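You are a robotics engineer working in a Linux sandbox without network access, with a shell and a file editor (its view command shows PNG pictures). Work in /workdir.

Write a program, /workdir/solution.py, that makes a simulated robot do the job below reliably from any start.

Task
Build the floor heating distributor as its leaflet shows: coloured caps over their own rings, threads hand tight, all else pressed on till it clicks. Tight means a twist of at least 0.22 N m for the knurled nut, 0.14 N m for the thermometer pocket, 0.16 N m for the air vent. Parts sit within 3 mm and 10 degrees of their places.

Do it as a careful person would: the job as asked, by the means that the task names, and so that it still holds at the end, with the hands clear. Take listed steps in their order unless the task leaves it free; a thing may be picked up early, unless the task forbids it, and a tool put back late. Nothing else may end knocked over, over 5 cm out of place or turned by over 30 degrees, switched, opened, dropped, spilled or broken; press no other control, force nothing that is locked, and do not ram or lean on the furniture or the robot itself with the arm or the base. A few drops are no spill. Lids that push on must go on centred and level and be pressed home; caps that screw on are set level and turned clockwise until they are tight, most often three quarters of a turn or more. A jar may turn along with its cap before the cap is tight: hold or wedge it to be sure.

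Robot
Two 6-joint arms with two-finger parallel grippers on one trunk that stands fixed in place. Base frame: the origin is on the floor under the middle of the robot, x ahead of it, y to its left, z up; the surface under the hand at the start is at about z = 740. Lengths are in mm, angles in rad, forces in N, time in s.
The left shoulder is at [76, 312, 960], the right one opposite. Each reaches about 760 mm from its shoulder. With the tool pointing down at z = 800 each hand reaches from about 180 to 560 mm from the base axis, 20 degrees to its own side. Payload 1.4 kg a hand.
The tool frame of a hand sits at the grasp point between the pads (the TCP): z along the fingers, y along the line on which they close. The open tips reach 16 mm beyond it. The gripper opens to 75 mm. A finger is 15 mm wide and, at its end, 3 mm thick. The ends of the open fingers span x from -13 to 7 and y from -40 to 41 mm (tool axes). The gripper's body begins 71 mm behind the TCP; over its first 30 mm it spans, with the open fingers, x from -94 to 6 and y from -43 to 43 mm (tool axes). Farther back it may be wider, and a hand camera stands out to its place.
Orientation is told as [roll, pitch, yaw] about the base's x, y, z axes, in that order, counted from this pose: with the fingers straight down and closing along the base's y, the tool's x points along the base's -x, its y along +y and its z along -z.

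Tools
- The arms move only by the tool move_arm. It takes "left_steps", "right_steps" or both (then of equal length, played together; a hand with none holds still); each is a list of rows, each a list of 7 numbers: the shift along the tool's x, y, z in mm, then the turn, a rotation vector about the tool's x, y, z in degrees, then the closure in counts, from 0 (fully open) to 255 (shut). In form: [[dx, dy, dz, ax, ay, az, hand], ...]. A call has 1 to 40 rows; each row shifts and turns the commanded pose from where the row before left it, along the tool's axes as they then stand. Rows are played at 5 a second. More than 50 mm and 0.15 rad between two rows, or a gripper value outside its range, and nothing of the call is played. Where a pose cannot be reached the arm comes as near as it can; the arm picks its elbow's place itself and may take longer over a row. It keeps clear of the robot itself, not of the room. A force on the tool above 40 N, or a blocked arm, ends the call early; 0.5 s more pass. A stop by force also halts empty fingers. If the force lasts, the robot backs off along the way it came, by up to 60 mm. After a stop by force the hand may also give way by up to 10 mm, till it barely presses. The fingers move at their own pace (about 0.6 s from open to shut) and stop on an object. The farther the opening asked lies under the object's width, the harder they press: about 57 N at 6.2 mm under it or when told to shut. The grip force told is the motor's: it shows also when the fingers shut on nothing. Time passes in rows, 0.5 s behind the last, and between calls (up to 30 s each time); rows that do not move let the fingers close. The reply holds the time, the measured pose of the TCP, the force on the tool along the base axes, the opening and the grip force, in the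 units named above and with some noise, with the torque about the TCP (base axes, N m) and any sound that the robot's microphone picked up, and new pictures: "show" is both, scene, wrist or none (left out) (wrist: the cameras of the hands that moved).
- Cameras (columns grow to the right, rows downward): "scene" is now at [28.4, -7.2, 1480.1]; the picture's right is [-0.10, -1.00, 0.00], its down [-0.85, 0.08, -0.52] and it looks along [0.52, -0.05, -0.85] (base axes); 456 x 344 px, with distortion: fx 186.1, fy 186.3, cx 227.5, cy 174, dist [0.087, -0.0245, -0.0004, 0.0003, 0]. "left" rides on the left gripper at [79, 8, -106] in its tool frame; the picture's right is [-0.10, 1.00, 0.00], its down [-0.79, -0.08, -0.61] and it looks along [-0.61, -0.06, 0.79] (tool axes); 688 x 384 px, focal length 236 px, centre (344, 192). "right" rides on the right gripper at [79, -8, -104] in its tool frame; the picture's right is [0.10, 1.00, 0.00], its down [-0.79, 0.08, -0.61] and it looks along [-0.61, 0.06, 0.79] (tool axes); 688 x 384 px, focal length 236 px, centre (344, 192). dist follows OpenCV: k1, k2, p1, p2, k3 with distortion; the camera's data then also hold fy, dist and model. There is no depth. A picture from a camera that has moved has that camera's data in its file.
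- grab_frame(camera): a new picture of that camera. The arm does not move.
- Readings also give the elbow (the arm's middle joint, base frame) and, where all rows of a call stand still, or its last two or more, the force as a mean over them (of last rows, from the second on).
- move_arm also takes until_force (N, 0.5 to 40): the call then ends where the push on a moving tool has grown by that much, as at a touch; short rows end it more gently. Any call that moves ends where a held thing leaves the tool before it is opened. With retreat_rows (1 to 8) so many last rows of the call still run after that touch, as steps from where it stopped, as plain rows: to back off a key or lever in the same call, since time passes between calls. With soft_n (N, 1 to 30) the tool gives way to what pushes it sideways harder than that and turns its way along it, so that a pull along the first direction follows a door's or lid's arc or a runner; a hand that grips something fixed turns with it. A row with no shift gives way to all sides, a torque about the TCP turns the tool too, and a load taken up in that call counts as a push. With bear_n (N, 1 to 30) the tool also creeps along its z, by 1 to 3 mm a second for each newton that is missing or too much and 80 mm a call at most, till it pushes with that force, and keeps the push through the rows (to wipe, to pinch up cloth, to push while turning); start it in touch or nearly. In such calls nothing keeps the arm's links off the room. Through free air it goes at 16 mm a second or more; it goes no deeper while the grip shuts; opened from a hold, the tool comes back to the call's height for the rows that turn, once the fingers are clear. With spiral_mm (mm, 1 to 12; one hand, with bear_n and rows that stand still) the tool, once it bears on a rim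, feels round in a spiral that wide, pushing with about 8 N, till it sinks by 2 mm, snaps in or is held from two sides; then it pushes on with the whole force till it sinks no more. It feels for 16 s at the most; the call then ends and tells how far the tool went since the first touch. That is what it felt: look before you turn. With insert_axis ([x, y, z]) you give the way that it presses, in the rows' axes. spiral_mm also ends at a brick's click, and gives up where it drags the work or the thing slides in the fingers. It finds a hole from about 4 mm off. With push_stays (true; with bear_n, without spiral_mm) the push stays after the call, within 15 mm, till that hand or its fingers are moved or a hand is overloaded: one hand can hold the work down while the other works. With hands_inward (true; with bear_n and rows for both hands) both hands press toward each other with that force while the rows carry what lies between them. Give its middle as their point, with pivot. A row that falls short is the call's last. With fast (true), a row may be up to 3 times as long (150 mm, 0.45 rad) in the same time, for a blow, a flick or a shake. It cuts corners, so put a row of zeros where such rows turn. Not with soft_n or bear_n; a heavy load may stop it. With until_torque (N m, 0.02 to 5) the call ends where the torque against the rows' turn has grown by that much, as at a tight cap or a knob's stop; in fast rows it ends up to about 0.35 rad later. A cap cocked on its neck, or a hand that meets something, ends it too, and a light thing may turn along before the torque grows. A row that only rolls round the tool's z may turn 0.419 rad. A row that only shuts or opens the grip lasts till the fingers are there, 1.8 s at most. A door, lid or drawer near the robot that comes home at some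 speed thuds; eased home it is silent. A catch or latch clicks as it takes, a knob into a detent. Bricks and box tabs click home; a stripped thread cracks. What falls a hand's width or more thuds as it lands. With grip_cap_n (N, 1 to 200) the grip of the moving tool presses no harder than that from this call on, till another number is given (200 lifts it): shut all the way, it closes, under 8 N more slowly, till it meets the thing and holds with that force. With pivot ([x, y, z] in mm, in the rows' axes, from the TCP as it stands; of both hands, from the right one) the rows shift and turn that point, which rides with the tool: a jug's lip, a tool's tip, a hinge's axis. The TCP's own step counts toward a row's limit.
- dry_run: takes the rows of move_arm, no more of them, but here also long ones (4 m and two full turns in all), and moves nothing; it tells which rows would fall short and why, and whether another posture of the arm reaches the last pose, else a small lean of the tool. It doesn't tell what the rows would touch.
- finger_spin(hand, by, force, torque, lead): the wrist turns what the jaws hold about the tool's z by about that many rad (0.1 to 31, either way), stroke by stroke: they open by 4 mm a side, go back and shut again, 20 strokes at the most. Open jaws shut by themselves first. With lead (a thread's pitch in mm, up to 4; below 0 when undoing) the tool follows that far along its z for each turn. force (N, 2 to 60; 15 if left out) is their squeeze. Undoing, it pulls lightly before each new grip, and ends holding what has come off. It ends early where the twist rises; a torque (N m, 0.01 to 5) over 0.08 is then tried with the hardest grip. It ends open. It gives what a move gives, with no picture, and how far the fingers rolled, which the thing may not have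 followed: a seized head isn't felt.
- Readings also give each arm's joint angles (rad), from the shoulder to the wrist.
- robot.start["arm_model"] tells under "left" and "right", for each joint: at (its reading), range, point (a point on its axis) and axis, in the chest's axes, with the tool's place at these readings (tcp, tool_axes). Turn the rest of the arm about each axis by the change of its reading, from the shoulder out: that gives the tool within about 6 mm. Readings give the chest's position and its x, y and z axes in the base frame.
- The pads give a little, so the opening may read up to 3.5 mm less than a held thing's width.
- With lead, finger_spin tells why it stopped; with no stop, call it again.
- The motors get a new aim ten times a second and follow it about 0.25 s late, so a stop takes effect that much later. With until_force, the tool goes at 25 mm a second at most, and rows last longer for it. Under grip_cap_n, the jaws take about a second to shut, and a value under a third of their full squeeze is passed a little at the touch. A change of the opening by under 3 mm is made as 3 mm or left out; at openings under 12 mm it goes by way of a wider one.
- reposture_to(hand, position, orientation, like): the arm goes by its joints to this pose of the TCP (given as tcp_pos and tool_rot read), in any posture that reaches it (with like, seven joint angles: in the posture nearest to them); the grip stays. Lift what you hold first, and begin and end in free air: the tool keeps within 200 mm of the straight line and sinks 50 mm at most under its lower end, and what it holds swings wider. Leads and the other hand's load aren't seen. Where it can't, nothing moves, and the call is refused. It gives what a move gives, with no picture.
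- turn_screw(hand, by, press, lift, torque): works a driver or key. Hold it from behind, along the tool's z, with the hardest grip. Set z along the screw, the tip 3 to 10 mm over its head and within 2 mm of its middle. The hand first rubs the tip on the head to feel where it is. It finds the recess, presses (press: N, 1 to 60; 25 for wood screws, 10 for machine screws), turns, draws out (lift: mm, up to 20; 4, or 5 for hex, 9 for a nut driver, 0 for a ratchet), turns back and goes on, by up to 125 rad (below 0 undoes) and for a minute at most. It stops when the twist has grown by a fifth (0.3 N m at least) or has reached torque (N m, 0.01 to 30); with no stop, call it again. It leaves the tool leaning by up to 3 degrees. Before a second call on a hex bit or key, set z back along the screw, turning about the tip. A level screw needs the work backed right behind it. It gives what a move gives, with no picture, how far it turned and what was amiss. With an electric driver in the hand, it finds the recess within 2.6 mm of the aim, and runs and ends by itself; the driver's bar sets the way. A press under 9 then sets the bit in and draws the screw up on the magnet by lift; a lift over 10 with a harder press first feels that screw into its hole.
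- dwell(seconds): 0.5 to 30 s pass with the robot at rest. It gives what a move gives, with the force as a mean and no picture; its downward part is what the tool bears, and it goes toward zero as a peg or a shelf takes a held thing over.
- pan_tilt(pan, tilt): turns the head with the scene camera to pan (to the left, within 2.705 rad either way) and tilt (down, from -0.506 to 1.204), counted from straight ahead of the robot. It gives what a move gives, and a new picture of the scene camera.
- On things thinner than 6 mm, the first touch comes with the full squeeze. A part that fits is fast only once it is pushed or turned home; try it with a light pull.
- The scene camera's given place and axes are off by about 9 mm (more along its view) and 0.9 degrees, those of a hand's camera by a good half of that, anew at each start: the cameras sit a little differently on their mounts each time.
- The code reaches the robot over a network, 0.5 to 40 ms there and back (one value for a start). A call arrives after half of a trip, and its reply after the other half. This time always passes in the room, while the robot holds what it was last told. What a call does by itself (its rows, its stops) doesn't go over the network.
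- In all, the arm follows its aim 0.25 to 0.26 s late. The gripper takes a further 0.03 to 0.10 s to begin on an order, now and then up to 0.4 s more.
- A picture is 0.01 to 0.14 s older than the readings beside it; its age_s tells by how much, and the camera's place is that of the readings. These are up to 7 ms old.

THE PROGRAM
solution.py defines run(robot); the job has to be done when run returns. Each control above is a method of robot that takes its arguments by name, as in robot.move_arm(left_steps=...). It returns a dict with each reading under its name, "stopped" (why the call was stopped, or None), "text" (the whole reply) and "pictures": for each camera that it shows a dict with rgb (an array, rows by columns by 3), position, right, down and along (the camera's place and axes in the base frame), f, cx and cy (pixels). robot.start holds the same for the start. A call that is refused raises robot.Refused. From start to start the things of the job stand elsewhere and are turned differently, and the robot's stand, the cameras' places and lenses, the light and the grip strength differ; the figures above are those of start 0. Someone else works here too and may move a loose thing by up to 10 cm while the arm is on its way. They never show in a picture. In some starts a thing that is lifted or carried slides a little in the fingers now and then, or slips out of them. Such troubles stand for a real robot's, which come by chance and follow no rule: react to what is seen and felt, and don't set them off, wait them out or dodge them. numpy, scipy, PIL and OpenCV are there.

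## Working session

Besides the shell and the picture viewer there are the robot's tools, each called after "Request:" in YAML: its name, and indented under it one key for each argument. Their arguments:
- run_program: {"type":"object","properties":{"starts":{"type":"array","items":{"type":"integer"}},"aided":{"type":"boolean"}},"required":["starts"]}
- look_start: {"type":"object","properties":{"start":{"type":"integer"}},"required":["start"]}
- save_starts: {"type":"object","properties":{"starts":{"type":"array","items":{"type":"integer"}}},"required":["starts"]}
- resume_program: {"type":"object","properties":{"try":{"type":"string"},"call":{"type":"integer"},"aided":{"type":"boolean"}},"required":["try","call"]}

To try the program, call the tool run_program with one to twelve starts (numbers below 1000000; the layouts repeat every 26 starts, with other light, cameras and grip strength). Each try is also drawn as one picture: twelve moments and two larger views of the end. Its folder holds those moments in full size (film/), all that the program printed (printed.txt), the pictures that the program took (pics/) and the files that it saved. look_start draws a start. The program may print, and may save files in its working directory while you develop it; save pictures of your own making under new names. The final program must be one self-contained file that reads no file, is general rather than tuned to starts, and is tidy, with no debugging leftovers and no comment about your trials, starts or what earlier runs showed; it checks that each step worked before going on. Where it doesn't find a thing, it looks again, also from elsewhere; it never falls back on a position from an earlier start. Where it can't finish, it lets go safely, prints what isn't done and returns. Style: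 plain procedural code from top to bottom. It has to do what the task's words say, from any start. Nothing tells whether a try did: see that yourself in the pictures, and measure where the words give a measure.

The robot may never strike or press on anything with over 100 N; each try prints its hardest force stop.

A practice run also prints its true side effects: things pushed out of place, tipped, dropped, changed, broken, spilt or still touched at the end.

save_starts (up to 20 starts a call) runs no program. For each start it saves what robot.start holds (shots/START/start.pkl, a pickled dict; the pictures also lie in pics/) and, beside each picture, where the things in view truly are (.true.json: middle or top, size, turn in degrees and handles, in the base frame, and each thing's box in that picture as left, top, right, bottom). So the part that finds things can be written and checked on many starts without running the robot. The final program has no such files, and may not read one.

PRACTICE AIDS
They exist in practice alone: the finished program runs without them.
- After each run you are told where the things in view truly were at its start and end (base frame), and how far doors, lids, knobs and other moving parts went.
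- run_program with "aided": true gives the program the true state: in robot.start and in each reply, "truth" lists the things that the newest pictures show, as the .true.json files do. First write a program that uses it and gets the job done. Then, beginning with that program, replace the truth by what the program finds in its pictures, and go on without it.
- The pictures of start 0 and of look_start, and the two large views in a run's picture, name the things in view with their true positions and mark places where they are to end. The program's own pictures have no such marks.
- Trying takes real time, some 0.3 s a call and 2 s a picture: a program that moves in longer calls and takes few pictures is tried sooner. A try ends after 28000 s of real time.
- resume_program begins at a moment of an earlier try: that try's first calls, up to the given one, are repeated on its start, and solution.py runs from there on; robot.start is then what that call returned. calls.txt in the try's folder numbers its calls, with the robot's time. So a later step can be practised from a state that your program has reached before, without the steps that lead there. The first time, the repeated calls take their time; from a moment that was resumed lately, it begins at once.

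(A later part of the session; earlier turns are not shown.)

```bash
cd /workdir && python3 -c "
import cv2
im=cv2.imread('runs/018_start18/film.png');print(im.shape);print(cv2.imread('runs/018_start18/film/10_396s.png').shape)"; grep -v "^    \|turned total\|axis_of\|feel" runs/018_start12/out.txt | cut -c1-190 | awk '/done kind=vent/{f=1} f' | head -90
```

```text
(1000, 1280, 3)
(400, 640, 3)
 359.2 #141 done kind=vent
 359.2 #141 grasp kind=tip arm=right cost=3.45 awkward=0.16 makeshift=False tool=[-199.4 -193.7    9. ]t132h24 width=16.60 pose=[-190.6 -189.8    7.2]t180h19
 365.6 #143 see_again kind=tip own=0.96 mark=0.96 was=[-190.6 -189.8    7.2]t180h19 pose=[-190.1 -189.3    7.4]t180h35 sunk=0.16 TRUE-EST=[-0.9  0.3 -0.4] t180 y30.0
 369.9 #147 close_on miss=[ 0.9   0.85 -0.11 -0.    0.    0.  ]
 372.6 #150 see_hold kind=tip mark=0.51 loose=0.62 slid=True pose=[-184.5 -187.4   44.8]t176h-174 d=[-2.74  0.19  4.7 ] a=4.0 TRUE-EST=[-5.  -2.6  1.2] t180 y30.0
 372.6 #150 deliver seat=inf place=2.86
 372.6 #150 set_down kind=tip pose=[-308.  -160.    -0.8]t90h-90
 380.4 #152 see_hold kind=tip mark=0.86 loose=0.79 slid=False pose=[-307.8 -159.1   24. ]t91h-91 d=[-0.62  0.15 -0.74] a=1.5 TRUE-EST=[-0.1  0.1  5.2] t94 y157.0
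 386.6 #158 see_again kind=tip own=0.20 mark=0.86 was=[-308.4 -160.1   -0.8]t90h-90 pose=[-300.8 -155.8   -0.7]t90h-90 sunk=0 TRUE-EST=[-1.3 -0.2 -0.3] t89 y-178.0
 386.6 #158 grasp kind=tip arm=right cost=1.20 awkward=0.24 makeshift=False tool=[-300.7 -173.6    8.8]t138h90 width=16.60 pose=[-300.8 -155.8   -0.7]t90h-90
 394.7 #160 see_again kind=tip own=0.65 mark=0.90 was=[-300.8 -155.8   -0.7]t90h-90 pose=[-301.2 -170.2   -0.7]t90h91 sunk=0 TRUE-EST=[-0.7 -1.8 -0.3] t89 y-178.0
 394.7 #160 grasp kind=tip arm=right cost=1.65 awkward=0.22 makeshift=False tool=[-301.5 -154.6   10.2]t150h-89 width=16.60 pose=[-301.2 -170.2   -0.7]t90h91
 402.6 #162 see_again kind=tip own=0.83 mark=0.83 was=[-301.2 -170.2   -0.7]t90h91 pose=[-301.  -170.2   -0.6]t90h92 sunk=0.12 TRUE-EST=[-0.7 -1.7 -0.4] t89 y-178.0
 406.9 #166 close_on miss=[ 0.39  0.5   0.08 -0.   -0.01 -0.  ]
 409.5 #169 see_hold kind=tip mark=0.65 loose=0.70 slid=False pose=[-301.5 -170.3   36.9]t90h92 d=[-0.04 -0.53 -0.37] a=0.2 TRUE-EST=[-1.3 -1.7 -0.8] t89 y-178.0
 409.5 #169 deliver seat=0.91 place=inf
 409.5 #169 put_in kind=tip arm=right tool=[  -9.9 -158.   116. ]t120h20
 415.9 #171 see_hold kind=tip mark=0.69 loose=0.79 slid=True pose=[   0.5 -154.4  123.6]t4h24 d=[-0.14 -0.18  1.49] a=3.5 TRUE-EST=[-2.9 -0.9 -0.6] t180 y79.0
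 415.9 #171 deliver seat=0.92 place=inf
 415.9 #171 put_in kind=tip arm=right tool=[ -11.7 -158.5  115.9]t116h20
 417.4 #173 see_hold kind=tip mark=0.80 loose=0.80 slid=False pose=[  -1.9 -154.6  121. ]t0h-3 d=[ 0.21  0.03 -0.25] a=0.2 TRUE-EST=[-2.2 -0.4 -1. ] t177 y78.0
 420.4 #176 aimed along=-1 across=0 mouth=[  -0.51 -155.74  111.3 ] foot=[  -2.35 -156.11  112.69]
 423.9 #180 see_hold kind=tip mark=0.77 loose=0.76 slid=False pose=[  -1.2 -155.1  122.1]t0h-120 d=[ 0.03 -0.06 -0.06] a=0.1 TRUE-EST=[-2.8  0.1 -1.1] t176 y78.0
 426.9 #183 aimed along=-1 across=0 mouth=[  -0.79 -155.77  111.3 ] foot=[  -2.53 -156.25  113.1 ]
 430.4 #187 see_hold kind=tip mark=0.76 loose=0.76 slid=False pose=[  -1.3 -155.7  121.5]t0h164 d=[ 0.03 -0.03  0.06] a=0.1 TRUE-EST=[-2.7 -0.3 -0.5] t176 y78.0
 433.4 #190 aimed along=0.80 across=0 mouth=[  -0.65 -155.78  111.3 ] foot=[   0.01 -155.66  113.79]
 437.2 #194 see_hold kind=tip mark=0.76 loose=0.76 slid=False pose=[  -0.7 -155.6  121.7]t0h-155 d=[0.01 0.02 0.03] a=0.0 TRUE-EST=[-2.3 -0.4 -0.7] t176 y78.0
 440.1 #197 aimed along=-2.60 across=0 mouth=[  -0.52 -155.8   111.3 ] foot=[  -3.55 -156.42  113.46]
 443.9 #201 see_hold kind=tip mark=0.77 loose=0.76 slid=False pose=[  -0.2 -155.5  121.7]t0h178 d=[ 0.01 -0.04 -0.01] a=0.0 TRUE-EST=[-2.8 -0.5 -0.7] t176 y78.0
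 446.9 #204 aimed along=-1 across=1.20 mouth=[  -0.6  -155.68  111.3 ] foot=[  -2.22 -154.6   114.14]
 450.6 #208 see_hold kind=tip mark=0.79 loose=0.79 slid=False pose=[   0.6 -154.9  121.1]t0h-8 d=[-0.    0.03  0.03] a=0.1 TRUE-EST=[-2.6 -0.1 -1.1] t176 y78.0
 453.6 #211 aimed along=-1 across=-1.20 mouth=[  -0.59 -155.67  111.3 ] foot=[  -1.17 -157.17  114.13]
 457.4 #215 see_hold kind=tip mark=0.77 loose=0.77 slid=False pose=[  -0.5 -155.7  122.1]t0h-21 d=[-0.01 -0.04 -0.02] a=0.1 TRUE-EST=[-2.5 -0.3 -1.1] t176 y78.0
 460.4 #218 aimed along=2.40 across=0 mouth=[  -0.08 -155.46  111.3 ] foot=[   3.02 -154.83  113.53]
 464.2 #222 see_hold kind=tip mark=0.76 loose=0.76 slid=False pose=[   0.4 -154.8  122.2]t0h-57 d=[ 0.03  0.01 -0.  ] a=0.0 TRUE-EST=[-2.4 -0.2 -1.2] t176 y78.0
 467.2 #225 aimed along=-4.20 across=0 mouth=[  -0.3  -155.55  111.3 ] foot=[  -3.66 -156.5   115.49]
 471.0 #229 see_hold kind=tip mark=0.76 loose=0.75 slid=False pose=[  -0.3 -154.9  121.3]t0h-68 d=[ 0.   -0.03 -0.01] a=0.0 TRUE-EST=[-2.7 -0.1 -0.3] t176 y79.0
 474.0 #232 aimed along=0.80 across=1.20 mouth=[  -0.58 -155.6   111.3 ] foot=[  -0.51 -154.2   113.05]
 477.5 #236 see_hold kind=tip mark=0.80 loose=0.78 slid=False pose=[  -0.3 -152.9  120.7]t0h-47 d=[0.01 0.1  0.04] a=0.3 TRUE-EST=[-2.7 -0.  -0.7] t176 y79.0
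 480.5 #239 aimed along=0.80 across=-1.20 mouth=[  -0.3  -155.53  111.3 ] foot=[   1.22 -156.06  113.37]
tip: the part does not go in.
 484.3 #242 trouble text=the part does not go in
 485.8 #243 deliver seat=inf place=3.01
 485.8 #243 set_down kind=tip pose=[-252.  -240.9   -0.8]t90h120
 493.4 #245 see_hold kind=tip mark=0.67 loose=0.65 slid=False pose=[-251.1 -239.8   25. ]t90h120 d=[0.5  0.37 0.01] a=0.7 TRUE-EST=[ 0.2 -0.1  1. ] t96 y-154.0
 499.4 #251 see_again kind=tip own=0.80 mark=0.88 was=[-252.  -240.7   -0.8]t90h120 pose=[-251.7 -228.    -0.6]t90h-152 sunk=0 TRUE-EST=[ 0.8 -0.2 -0.3] t89 y-151.0
 499.4 #251 grasp kind=tip arm=right cost=2.73 awkward=0.60 makeshift=False tool=[-269.5 -237.5    6.5]t132h28 width=16.60 pose=[-251.7 -228.    -0.6]t90h-152
 506.7 #253 see_again kind=tip own=0.53 mark=0.74 was=[-251.7 -228.    -0.6]t90h-152 pose=[-260.4 -224.6   -0.3]t91h-53 sunk=0 TRUE-EST=[-2.4 -1.  -0.6] t89 y-151.0
 506.7 #253 grasp kind=tip arm=right cost=1.64 awkward=0.20 makeshift=False tool=[-250.8 -237.2   10.4]t149h127 width=16.60 pose=[-260.4 -224.6   -0.3]t91h-53
 512.3 #255 see_again kind=tip own=0.81 mark=0.81 was=[-260.4 -224.6   -0.3]t91h-53 pose=[-262.5 -225.    -0.2]t91h-60 sunk=0.10 TRUE-EST=[ 0.5 -0.1 -0.6] t89 y-151.0
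 517.8 #260 close_on miss=[ 1.55  2.68 -2.63 -0.01  0.   -0.01]
tip: stopped in row 1 (right hand): the force on the tool passed its limit at 40 N (the readings are from after the stop); the commanded pose is now the measured one.
 518.7 #261 trouble text=stopped in row 1 (right hand): the force on the tool passed its limit at 40 N (the readings are from after the stop); the commanded pose is now the measured one
 521.3 #263 grasp kind=tip arm=right cost=2.05 awkward=0.20 makeshift=False tool=[-254.6 -238.7   10.3]t149h120 width=16.60 pose=[-262.5 -225.    -0.3]t91h-60
 524.3 #265 see_again kind=tip own=0.79 mark=0.79 was=[-262.5 -225.    -0.3]t91h-60 pose=[-258.3 -220.9   -0.2]t91h-60 sunk=0.16 TRUE-EST=[ 0.3  0.8 -0.7] t88 y-151.0
 529.7 #270 close_on miss=[ 1.62  0.35 -2.37  0.    0.   -0.  ]
 532.3 #273 see_hold kind=tip mark=0.69 loose=0.67 slid=False pose=[-258.9 -219.9   33.1]t93h-60 d=[ 0.77 -0.19  0.14] a=1.8 TRUE-EST=[ 0.9 -0.2 -1.8] t89 y-151.0
 532.3 #273 deliver seat=0.92 place=2.80
 532.3 #273 put_in kind=tip arm=right tool=[ -14.3 -160.   116. ]t119h20
 538.9 #275 see_hold kind=tip mark=0.84 loose=0.89 slid=False pose=[   0.6 -155.8  123.7]t0h163 d=[-0.25 -0.26  0.3 ] a=0.2 TRUE-EST=[-1.6 -0.2  0.3] t4 y-77.0
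 541.9 #278 aimed along=-1 across=0 mouth=[   0.5 -155.   111.3] foot=[  -0.9  -155.7   112.39]
 546.5 #281 push force=5 read=[-0.8  0.1  7.4] moved=[-0.76 -1.5  -2.64] lag=[ 0.04  0.47  0.17  6.81 -0.18  0.11] stop=None clicked=False
 548.2 #282 push force=10 read=[ 4.5  0.9 11.9] moved=[-3.21 -1.76 -6.56] lag=[ 0.02  0.96  0.32 13.18  0.    0.12] stop=None clicked=False
 549.9 #283 push force=15 read=[ 6.4  1.9 15.5] moved=[ -5.87  -2.76 -11.48] lag=[ 0.02  1.34  0.74 18.46  0.03  0.14] stop=None clicked=False
 551.2 #284 heard: snap
 551.2 #284 push force=19 read=[ 5.1  2.3 18. ] moved=[ -5.6   -2.96 -13.05] lag=[ 0.04  1.47  0.86 18.49  0.25  0.03] stop=None clicked=True
 556.2 #288 check_seat kind=tip mark=0.66 off=[ 0.09  0.03 -0.38 -0.    0.01 -0.05] TRUE-EST=[-1.  0.  0.] t0 y-80.0
 556.2 #288 done kind=tip
 556.2 #288 grasp kind=handle arm=right cost=1.86 awkward=0.40 makeshift=False tool=[-129.6 -122.3   16.5]t132h6 width=59.40 pose=[-106.1 -120.     9.1]t90h-174
 560.7 #290 see_again kind=handle own=0.64 mark=0.64 was=[-106.1 -120.     9.1]t90h-174 pose=[-103.1 -119.4    8.3]t90h-174 sunk=-0.82 TRUE-EST=[-2.9 -0.4  0.6] t90 y-85.0
 565.1 #294 close_on miss=[-1.13 -0.31 -0.31  0.01  0.    0.  ]
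 568.2 #297 see_hold kind=handle mark=0.70 loose=0.70 slid=False pose=[-105.7 -120.2   43.7]t89h-172 d=[ 0.03 -0.09 -0.32] a=1.8 TRUE-EST=[-2.4 -0.2  0.1] t89 y-85.0
 568.2 #297 deliver seat=inf place=1.36
 568.2 #297 set_down kind=handle pose=[-308. -168.   -9.]t0h-94
 575.7 #299 see_hold kind=handle mark=0.46 loose=0.46 slid=False pose=[-309.  -170.7   14. ]t2h22 d=[-0.94 -0.05  0.03] a=2.3 TRUE-EST=[-0.5 -0.5  3. ] t2 y-180.0
 581.7 #305 see_again kind=handle own=0.56 mark=0.56 was=[-309.4 -168.3   -9. ]t0h-94 pose=[-305.8 -173.5   -9. ]t0h65 sunk=-0.09 TRUE-EST=[-0.2 -0.6  0. ] t0 y169.0
 581.7 #305 grasp kind=handle arm=left cost=0.32 awkward=0.02 makeshift=False tool=[-304.8 -168.1   12.3]t150h-100 width=59.40 pose=[-305.8 -173.5   -9. ]t0h65
 594.6 #308 see_again kind=handle own=0.79 mark=0.79 was=[-305.8 -173.5   -9. ]t0h65 pose=[-306.3 -175.   -10.4]t1h73 sunk=-1.42 TRUE-EST=[0.2 0.7 1.4] t0 y169.0
 599.0 #312 close_on miss=[ 0.12 -0.48  0.17 -0.01 -0.    0.  ]
 601.6 #315 see_hold kind=handle mark=0.72 loose=0.73 slid=False pose=[-306.4 -174.4   26.5]t1h-12 d=[-1.48  0.06  0.07] a=1.0 TRUE-EST=[-0.7  0.4  0.5] t0 y169.0
 601.6 #315 deliver seat=0.20 place=inf
 601.6 #315 put_in kind=handle arm=left tool=[ -6.6 217.8  79.8]t149h1
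 607.0 #317 see_hold kind=handle mark=0.71 loose=0.74 slid=True pose=[ -0.2 218.4  78.9]t1h167 d=[ 1.91 -0.05  2.38] a=0.8 TRUE-EST=[-0.6 -0.5  1.1] t1 y-89.0
 607.0 #317 deliver seat=0.21 place=inf
 607.0 #317 put_in kind=handle arm=left tool=[ -6.  217.8  82.9]t150h1
 608.6 #319 see_hold kind=handle mark=0.72 loose=0.75 slid=False pose=[  0.4 218.4  82.2]t0h167 d=[-0.03  0.03 -0.05] a=0.1 TRUE-EST=[-0.4 -0.4  0.8] t1 y-89.0
 611.6 #322 aimed along=-1 across=0 mouth=[  0.  218.   69.2] foot=[ -1.83 218.36  70.7 ]
 616.0 #325 push force=5 read=[-2.5  1.2  5. ] moved=[-0.61 -0.62 -1.61] lag=[-0.03  0.6   0.03  3.15 -0.13 -0.15] stop=None clicked=False
 617.5 #326 push force=10 read=[ 2.3  1.1 10.5] moved=[-2.5  -0.3  -3.76] lag=[ 0.01  0.87  0.75  5.3  -0.24 -0.26] stop=None clicked=False
 619.0 #327 heard: snap
```

View /workdir/runs/018_start18/film.png

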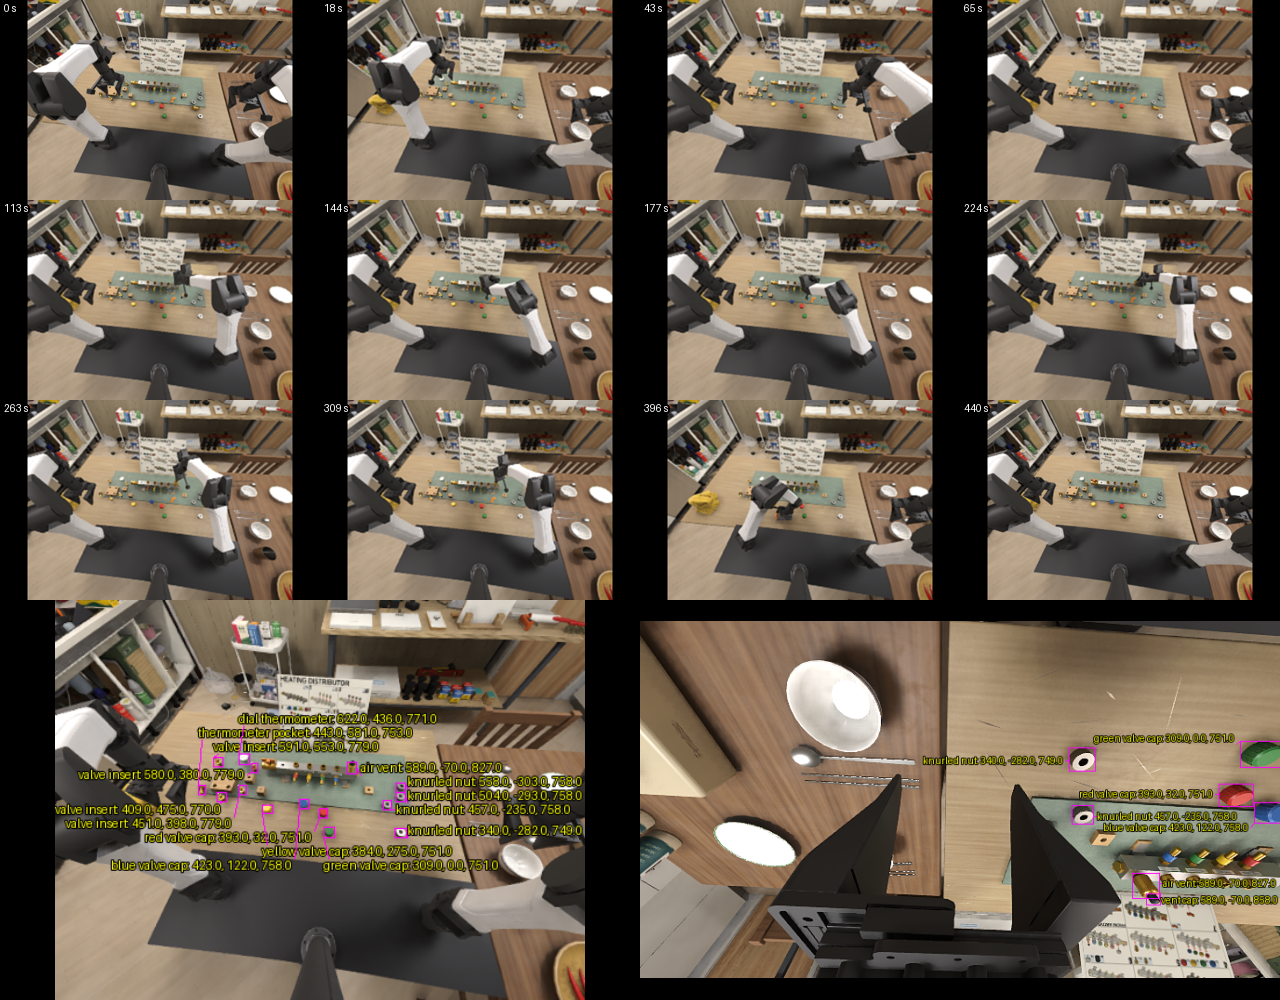

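```bash
cd /workdir; wc -l src/*; cat src/a_head.py src/b_models.py
```

```text
  144 src/a_head.py
  121 src/b_models.py
  241 src/c_arm.py
  274 src/d_see.py
  245 src/e_find.py
  244 src/f_plan.py
   86 src/g_move.py
  169 src/h_survey.py
  302 src/i_skills.py
  123 src/j_run.py
 1949 total
"""Builds the floor heating distributor of the leaflet with both arms.

Everything is worked out in the distributor's frame: the origin lies on the board under the middle
of the bar, x points away from the robot, y to its left and z up.  Lengths are in mm, angles in rad.
A pose is a 4 x 4 matrix; a part's own z runs from its lower end to its upper end.
"""
from itertools import product
from types import SimpleNamespace as Record

import cv2
import numpy as np

DEG = np.pi / 180
EX, EY, EZ = np.eye(3)


# ---------------------------------------------------------------------------------------- geometry

def spin(vector):
    return cv2.Rodrigues(np.asarray(vector, float))[0]


def spin_of(R):
    axis = np.array([R[2, 1] - R[1, 2], R[0, 2] - R[2, 0], R[1, 0] - R[0, 1]]) / 2
    sine, cosine = np.linalg.norm(axis), (np.trace(R[:3, :3]) - 1) / 2
    if cosine < -0.99:
        return cv2.Rodrigues(np.ascontiguousarray(R[:3, :3]))[0].ravel()
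    return axis * np.arctan2(sine, cosine) / max(sine, 1e-12)


def frame(place=(0, 0, 0), turn=(0, 0, 0)):
    T = np.eye(4)
    T[:3, :3] = turn if np.ndim(turn) == 2 else spin(turn)
    T[:3, 3] = place
    return T


def inverse(T):
    return frame(-T[:3, :3].T @ T[:3, 3], T[:3, :3].T)


def carry(T, points):
    return np.asarray(points, float) @ T[:3, :3].T + T[:3, 3]


def nudge(x):
    return frame(x[:3], x[3:6])


def change(A, B):
    """The shift and turn from pose A to pose B, in A's axes."""
    D = inverse(A) @ B
    return np.r_[D[:3, 3], spin_of(D)]


def unit(v):
    v = np.asarray(v, float)
    return v / (np.linalg.norm(v, axis=-1, keepdims=True) + 1e-12)


def length(v):
    return np.linalg.norm(v, axis=-1)


def angle(a, b):
    return np.arccos(np.clip(unit(a) @ unit(b), -1, 1))


def shifted(T, by):
    return frame(by) @ T


def turned(T, about, turn):
    return frame(about, turn) @ frame(-np.asarray(about, float)) @ T


def raised(T, by):
    return shifted(T, (0, 0, by))


# ------------------------------------------------------------------- solids made of convex pieces

def lathe(stuff, profile, T=np.eye(4), sides=20):
    """A turned body from its (radius, height) profile; with few sides, a prism over these flats."""
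    a = (np.arange(sides) + 0.5) * 2 * np.pi / sides
    grow = 1.006 if sides > 8 else 1 / np.cos(np.pi / sides)
    rings = [carry(T, np.c_[grow * r * np.cos(a), grow * r * np.sin(a), np.full(sides, h)]) for r, h in profile]
    return [(stuff, rings[k], rings[k + 1]) for k in range(len(rings) - 1) if profile[k + 1][1] > profile[k][1]]


def block(stuff, x0, x1, y0, y1, z0, z1, T=np.eye(4)):
    low, high = (carry(T, [[x0, y0, z], [x1, y0, z], [x1, y1, z], [x0, y1, z]]) for z in (z0, z1))
    return [(stuff, low, high)]


def bore(radius, T):
    """The mouth of a hole that opens along the z of T."""
    return lathe('bore', [(radius, -0.05), (radius, 0.05)], T)


def moved(pieces, T):
    return [(stuff, carry(T, low), carry(T, high)) for stuff, low, high in pieces]


def solid(pieces):
    """Faces, edges and bounding balls of a list of (stuff, lower ring, upper ring)."""
    planes, balls, ends, faces, stuffs = [], [], [], [], []
    for stuff, low, high in pieces:
        n = len(low)
        nxt = np.roll(np.arange(n), -1)
        middle = (low.mean(0) + high.mean(0)) / 2
        normals = unit(np.vstack([np.cross(low[nxt] + high[nxt] - low - high, high + high[nxt] - low - low[nxt])]
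                                 + [np.cross(ring - ring.mean(0), ring[nxt] - ring.mean(0)).sum(0)
                                    for ring in (high, low)]))
        at = np.vstack([low, high[0], low[0]])
        normals *= np.sign(((at - middle) * normals).sum(1))[:, None]
        planes.append(np.c_[normals, (normals * at).sum(1)])
        balls.append([*middle, length(np.vstack([low, high]) - middle).max()])
        side, top, bottom = normals[:n], np.tile(normals[n], (n, 1)), np.tile(normals[n + 1], (n, 1))
        edges = [(high, high[nxt], top, side), (low, low[nxt], bottom, side), (low[nxt], high[nxt], side, side[nxt])]
        for a, b, one, other in edges[:1] if stuff == 'bore' else edges:
            ends.append(np.stack([a, b], 1))
            faces.append(np.stack([one, other], 1))
            stuffs += [stuff] * n
    faces = np.vstack(faces)
    return Record(pieces=pieces, planes=planes, balls=np.array(balls), ends=np.vstack(ends), faces=faces,
                  stuff=np.array(stuffs), sharp=(faces[:, 0] * faces[:, 1]).sum(1) < 0.75)


def hidden(shape, points, eye, slack=0.25):
    """Which of the points the shape hides from the eye."""
    out = np.zeros(len(points), bool)
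    rays, centres = eye - points, shape.balls[:, :3]
    square = (rays * rays).sum(1)[:, None] + 1e-9
    ahead = rays @ centres.T - (rays * points).sum(1)[:, None]
    t = np.clip(ahead / square, 0, 1)
    apart = (points * points).sum(1)[:, None] - 2 * points @ centres.T + (centres * centres).sum(1)
    near = apart - 2 * t * ahead + t * t * square < (shape.balls[:, 3] + 1) ** 2
    for k in np.flatnonzero(near.any(0)):
        i, planes = np.flatnonzero(near[:, k] & ~out), shape.planes[k]
        rate = rays[i] @ planes[:, :3].T + 1e-9
        t = (planes[:, 3] - slack - points[i] @ planes[:, :3].T) / rate
        out[i[np.where(rate < 0, t, 0).max(1) < np.where(rate > 0, t, 1).min(1)]] = True
    return out


# ------------------------------------------------------------------------ the things of this job

TABLE = -9.0
BOARD = (-160.0, 168.0, -424.0, 474.0)
BENCH = (-420.0, 150.0, -595.0, 625.0)  # the free part of the table
BAR_TOP, SEAT_TOP = 55.4, 69.7
COLOURS = ('red', 'yellow', 'green', 'blue')
SEATS = (93.0, 31.0, -31.0, -93.0)
POCKET_Y, VENT_Y, SPINDLE_Y = 155.0, -155.0, 218.0
# The wooden holders: x, y, half width, height, bore radius, offset of the bores.
HOLDERS = {'insert': (-100, 405, 46.8, 26, 8.4, 30), 'pocket': (-70, 300, 18.6, 30, 6.4, 0),
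           'dial': (-130, 230, 15.4, 33, 3.4, 0), 'vent': (-65, -245, 18.5, 13.5, 6.1, 0)}


def distributor():
    pieces = block('steel', -20, 20, -185, 185, 16.2, BAR_TOP)
    for colour, y in zip(COLOURS, SEATS):
        pieces += lathe('brass', [(11.9, BAR_TOP), (11.9, SEAT_TOP)], frame((0, y, 0)))
        pieces += bore(7.3, frame((0, y, SEAT_TOP)))
        outlet = frame((0, y, 31.3), -90 * DEG * EY)
        pieces += lathe('brass', [(8.3, 20), (8.3, 33)], outlet, 6) + lathe(colour, [(9.3, 33), (9.3, 51.3)], outlet)
        pieces += lathe('brass', [(6.1, 51.3), (6.1, 69.8)], outlet)
    pieces += bore(5.9, frame((0, POCKET_Y, BAR_TOP))) + bore(5.9, frame((0, VENT_Y, BAR_TOP)))
    pipe, neck = frame((0, 0, 35.7), -90 * DEG * EX), frame((0, SPINDLE_Y, 0))
    pieces += lathe('brass', [(15.4, 185), (15.4, 241.2)], pipe) + lathe('brass', [(15.1, 241.2), (15.1, 252.7)], pipe, 6)
    return pieces + lathe('brass', [(8.6, 35.7), (8.6, 59.4)], neck) + block('steel', -3.4, 3.4, -3.4, 3.4, 59.4, 69.2, neck)


def holes(name):
    """Where the holder for this kind of part has its bores."""
    x, y, *_, offset = HOLDERS[name]
    return sorted({(x + a * offset, y + b * offset) for a in (1, -1) for b in (1, -1)})


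def board():
    pieces = block('board', *BOARD, TABLE, 0)
    for name, (x, y, half, height, radius, _) in HOLDERS.items():
        pieces += block('wood', x - half, x + half, y - half, y + half, 0, height)
        for hole in holes(name):
            pieces += bore(radius, frame((*hole, height)))
    return pieces


FIXTURE = solid(distributor() + board())

# A finger's sections along the tool's z: z, x of the edge near the camera, x of the far edge, thickness.
FINGER = np.array([[13, 7.0, -6.7, 1.4], [4, 7.0, -15.0, 3.3], [-5, 6.9, -21.5, 4.8], [-18, 8.7, -29.7, 6.1],
                   [-30, 8.4, -37.5, 11.6], [-50, 9.0, -53.0, 19.3]])
OPEN = 75.0


def gripper(width):
    """The gripper's pieces in the tool's axes, at this opening."""
    sections = [(-72, 9, -62, 26), (-56, 9, -57, 24), *FINGER[::-1], (16, 3, -4, 1.2)]
    pieces = block('black', -94, 8, -52, 52, -101, -68)
    for side in (1, -1):
        rings = [np.array([[near, 0, z], [near, thick, z], [far, thick, z], [far, 0, z]]) for z, near, far, thick in sections]
        rings = [(ring + width / 2 * EY) * (1, side, 1) for ring in rings]
        pieces += [('black', low, high) for low, high in zip(rings, rings[1:])]
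    return pieces


def new_kind(name, pieces, rests):
    """rests: the tilts of its axis, in degrees, in which it can lie still."""
    corners = np.vstack([np.vstack(piece[1:]) for piece in pieces])
    return Record(name=name, shape=solid(pieces), stuff=pieces[0][0], corners=corners, height=round(corners[:, 2].max()),
                  reach=length(corners - (0, 0, corners[:, 2].max() / 2)).max(), rests=rests, holds=None)


FLIPPED = frame(turn=np.pi * EX)
KINDS = {kind.name: kind for kind in [
    new_kind('insert', lathe('brass', [(6.6, 0), (7.3, 1.2), (7.3, 24), (11.3, 24), (11.3, 27), (6.6, 27), (6.6, 45.8)])
             + lathe('steel', [(3.8, 45.8), (3.8, 60)]), (0, 81, 103)),
    new_kind('nut', lathe('steel', [(17, 0), (17, 18)]) + bore(7.3, frame((0, 0, 18))) + bore(12.4, FLIPPED), (0, 90, 180)),
    *[new_kind(colour, lathe(colour, [(18, 0), (18, 19.8), (14.6, 23)]) + bore(4.2, FLIPPED), (0, 90, 180)) for colour in COLOURS],
    new_kind('pocket', lathe('brass', [(4.8, 0), (5.6, 1.2), (5.6, 28)]) + lathe('brass', [(11.65, 28), (11.65, 42)], sides=6)
             + bore(3.2, frame((0, 0, 42))), (0, 75, 90, 180)),
    new_kind('dial', lathe('steel', [(2.7, 0), (2.7, 31), (20.7, 31), (20.7, 43.7)]), (0, 60, 90, 180)),
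    new_kind('vent', lathe('brass', [(5.25, 0), (5.25, 9), (7.2, 9), (15.8, 17.7), (15.8, 53.7), (3.65, 53.7), (3.65, 66)]), (0, 90)),
    new_kind('tip', lathe('black', [(8.3, 0), (8.3, 14.2), (4.5, 16.2)]) + bore(4, FLIPPED), (0, 90, 180)),
    new_kind('handle', block('orange', -8.8, 8.8, -8.8, 8.8, 0, 15.5) + block('orange', -2.9, 2.9, 9.4, 29.7, 3.8, 24)
             + block('orange', -2.9, 2.9, -29.7, -9.4, 3.8, 24) + lathe('bore', [(4.1, -0.05), (4.1, 0.05)], FLIPPED, 4),
             (0, 90, 123, 180)),
]}


def new_seat(name, y, home, loose, mouth, clear=None, twist=0):
    """Heights of the part's lower end: at home, how much higher it stops unfastened, where it has to find its way in,
    and where it is clear of the seat; twist is what makes its thread tight."""
    return Record(kind=KINDS[name], pose=frame((0, y, home)), loose=loose, mouth=mouth, clear=clear or mouth, twist=twist,
                  clicks=name != 'insert' and not twist, part=None, done=False)


def leaflet():
    """The seats, in the order in which they are filled."""
    return [*[new_seat('insert', y, 45.7, 0, SEAT_TOP) for y in SEATS],
            *[new_seat('nut', y, 60, 4.5, 78.5, 105.7, twist=0.22) for y in SEATS],
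            *[new_seat(colour, y, 92.5, 1, 105.7) for colour, y in zip(COLOURS, SEATS)],
            new_seat('pocket', POCKET_Y, 27.4, 4.5, BAR_TOP, twist=0.14), new_seat('vent', VENT_Y, 45.3, 4.5, BAR_TOP, twist=0.16),
            new_seat('dial', POCKET_Y, 38.4, 1, 69.4), new_seat('tip', VENT_Y, 101, 1, 111.3),
            new_seat('handle', SPINDLE_Y, 59.4, 1, 69.2)]


def ground(points):
    """The height of the board or the table under the points."""
    x, y = points[..., 0], points[..., 1]
    return np.where((x > BOARD[0]) & (x < BOARD[1]) & (y > BOARD[2]) & (y < BOARD[3]), 0.0, TABLE)


def middle(kind, pose):
    return carry(pose, (0, 0, kind.height / 2))


def resting(kind, place, yaw, tilt):
    """The pose of a part that rests with its middle over the place and its top tilted toward the yaw."""
    T = frame((place[0], place[1], 0), spin(yaw * EZ) @ spin(tilt * EY)) @ frame((0, 0, -kind.height / 2))
    corners = carry(T, kind.corners)
    floor = BAR_TOP if abs(place[0]) < 20 and abs(place[1]) < 185 else ground(corners)
    return raised(T, (floor - corners[:, 2]).max())
```

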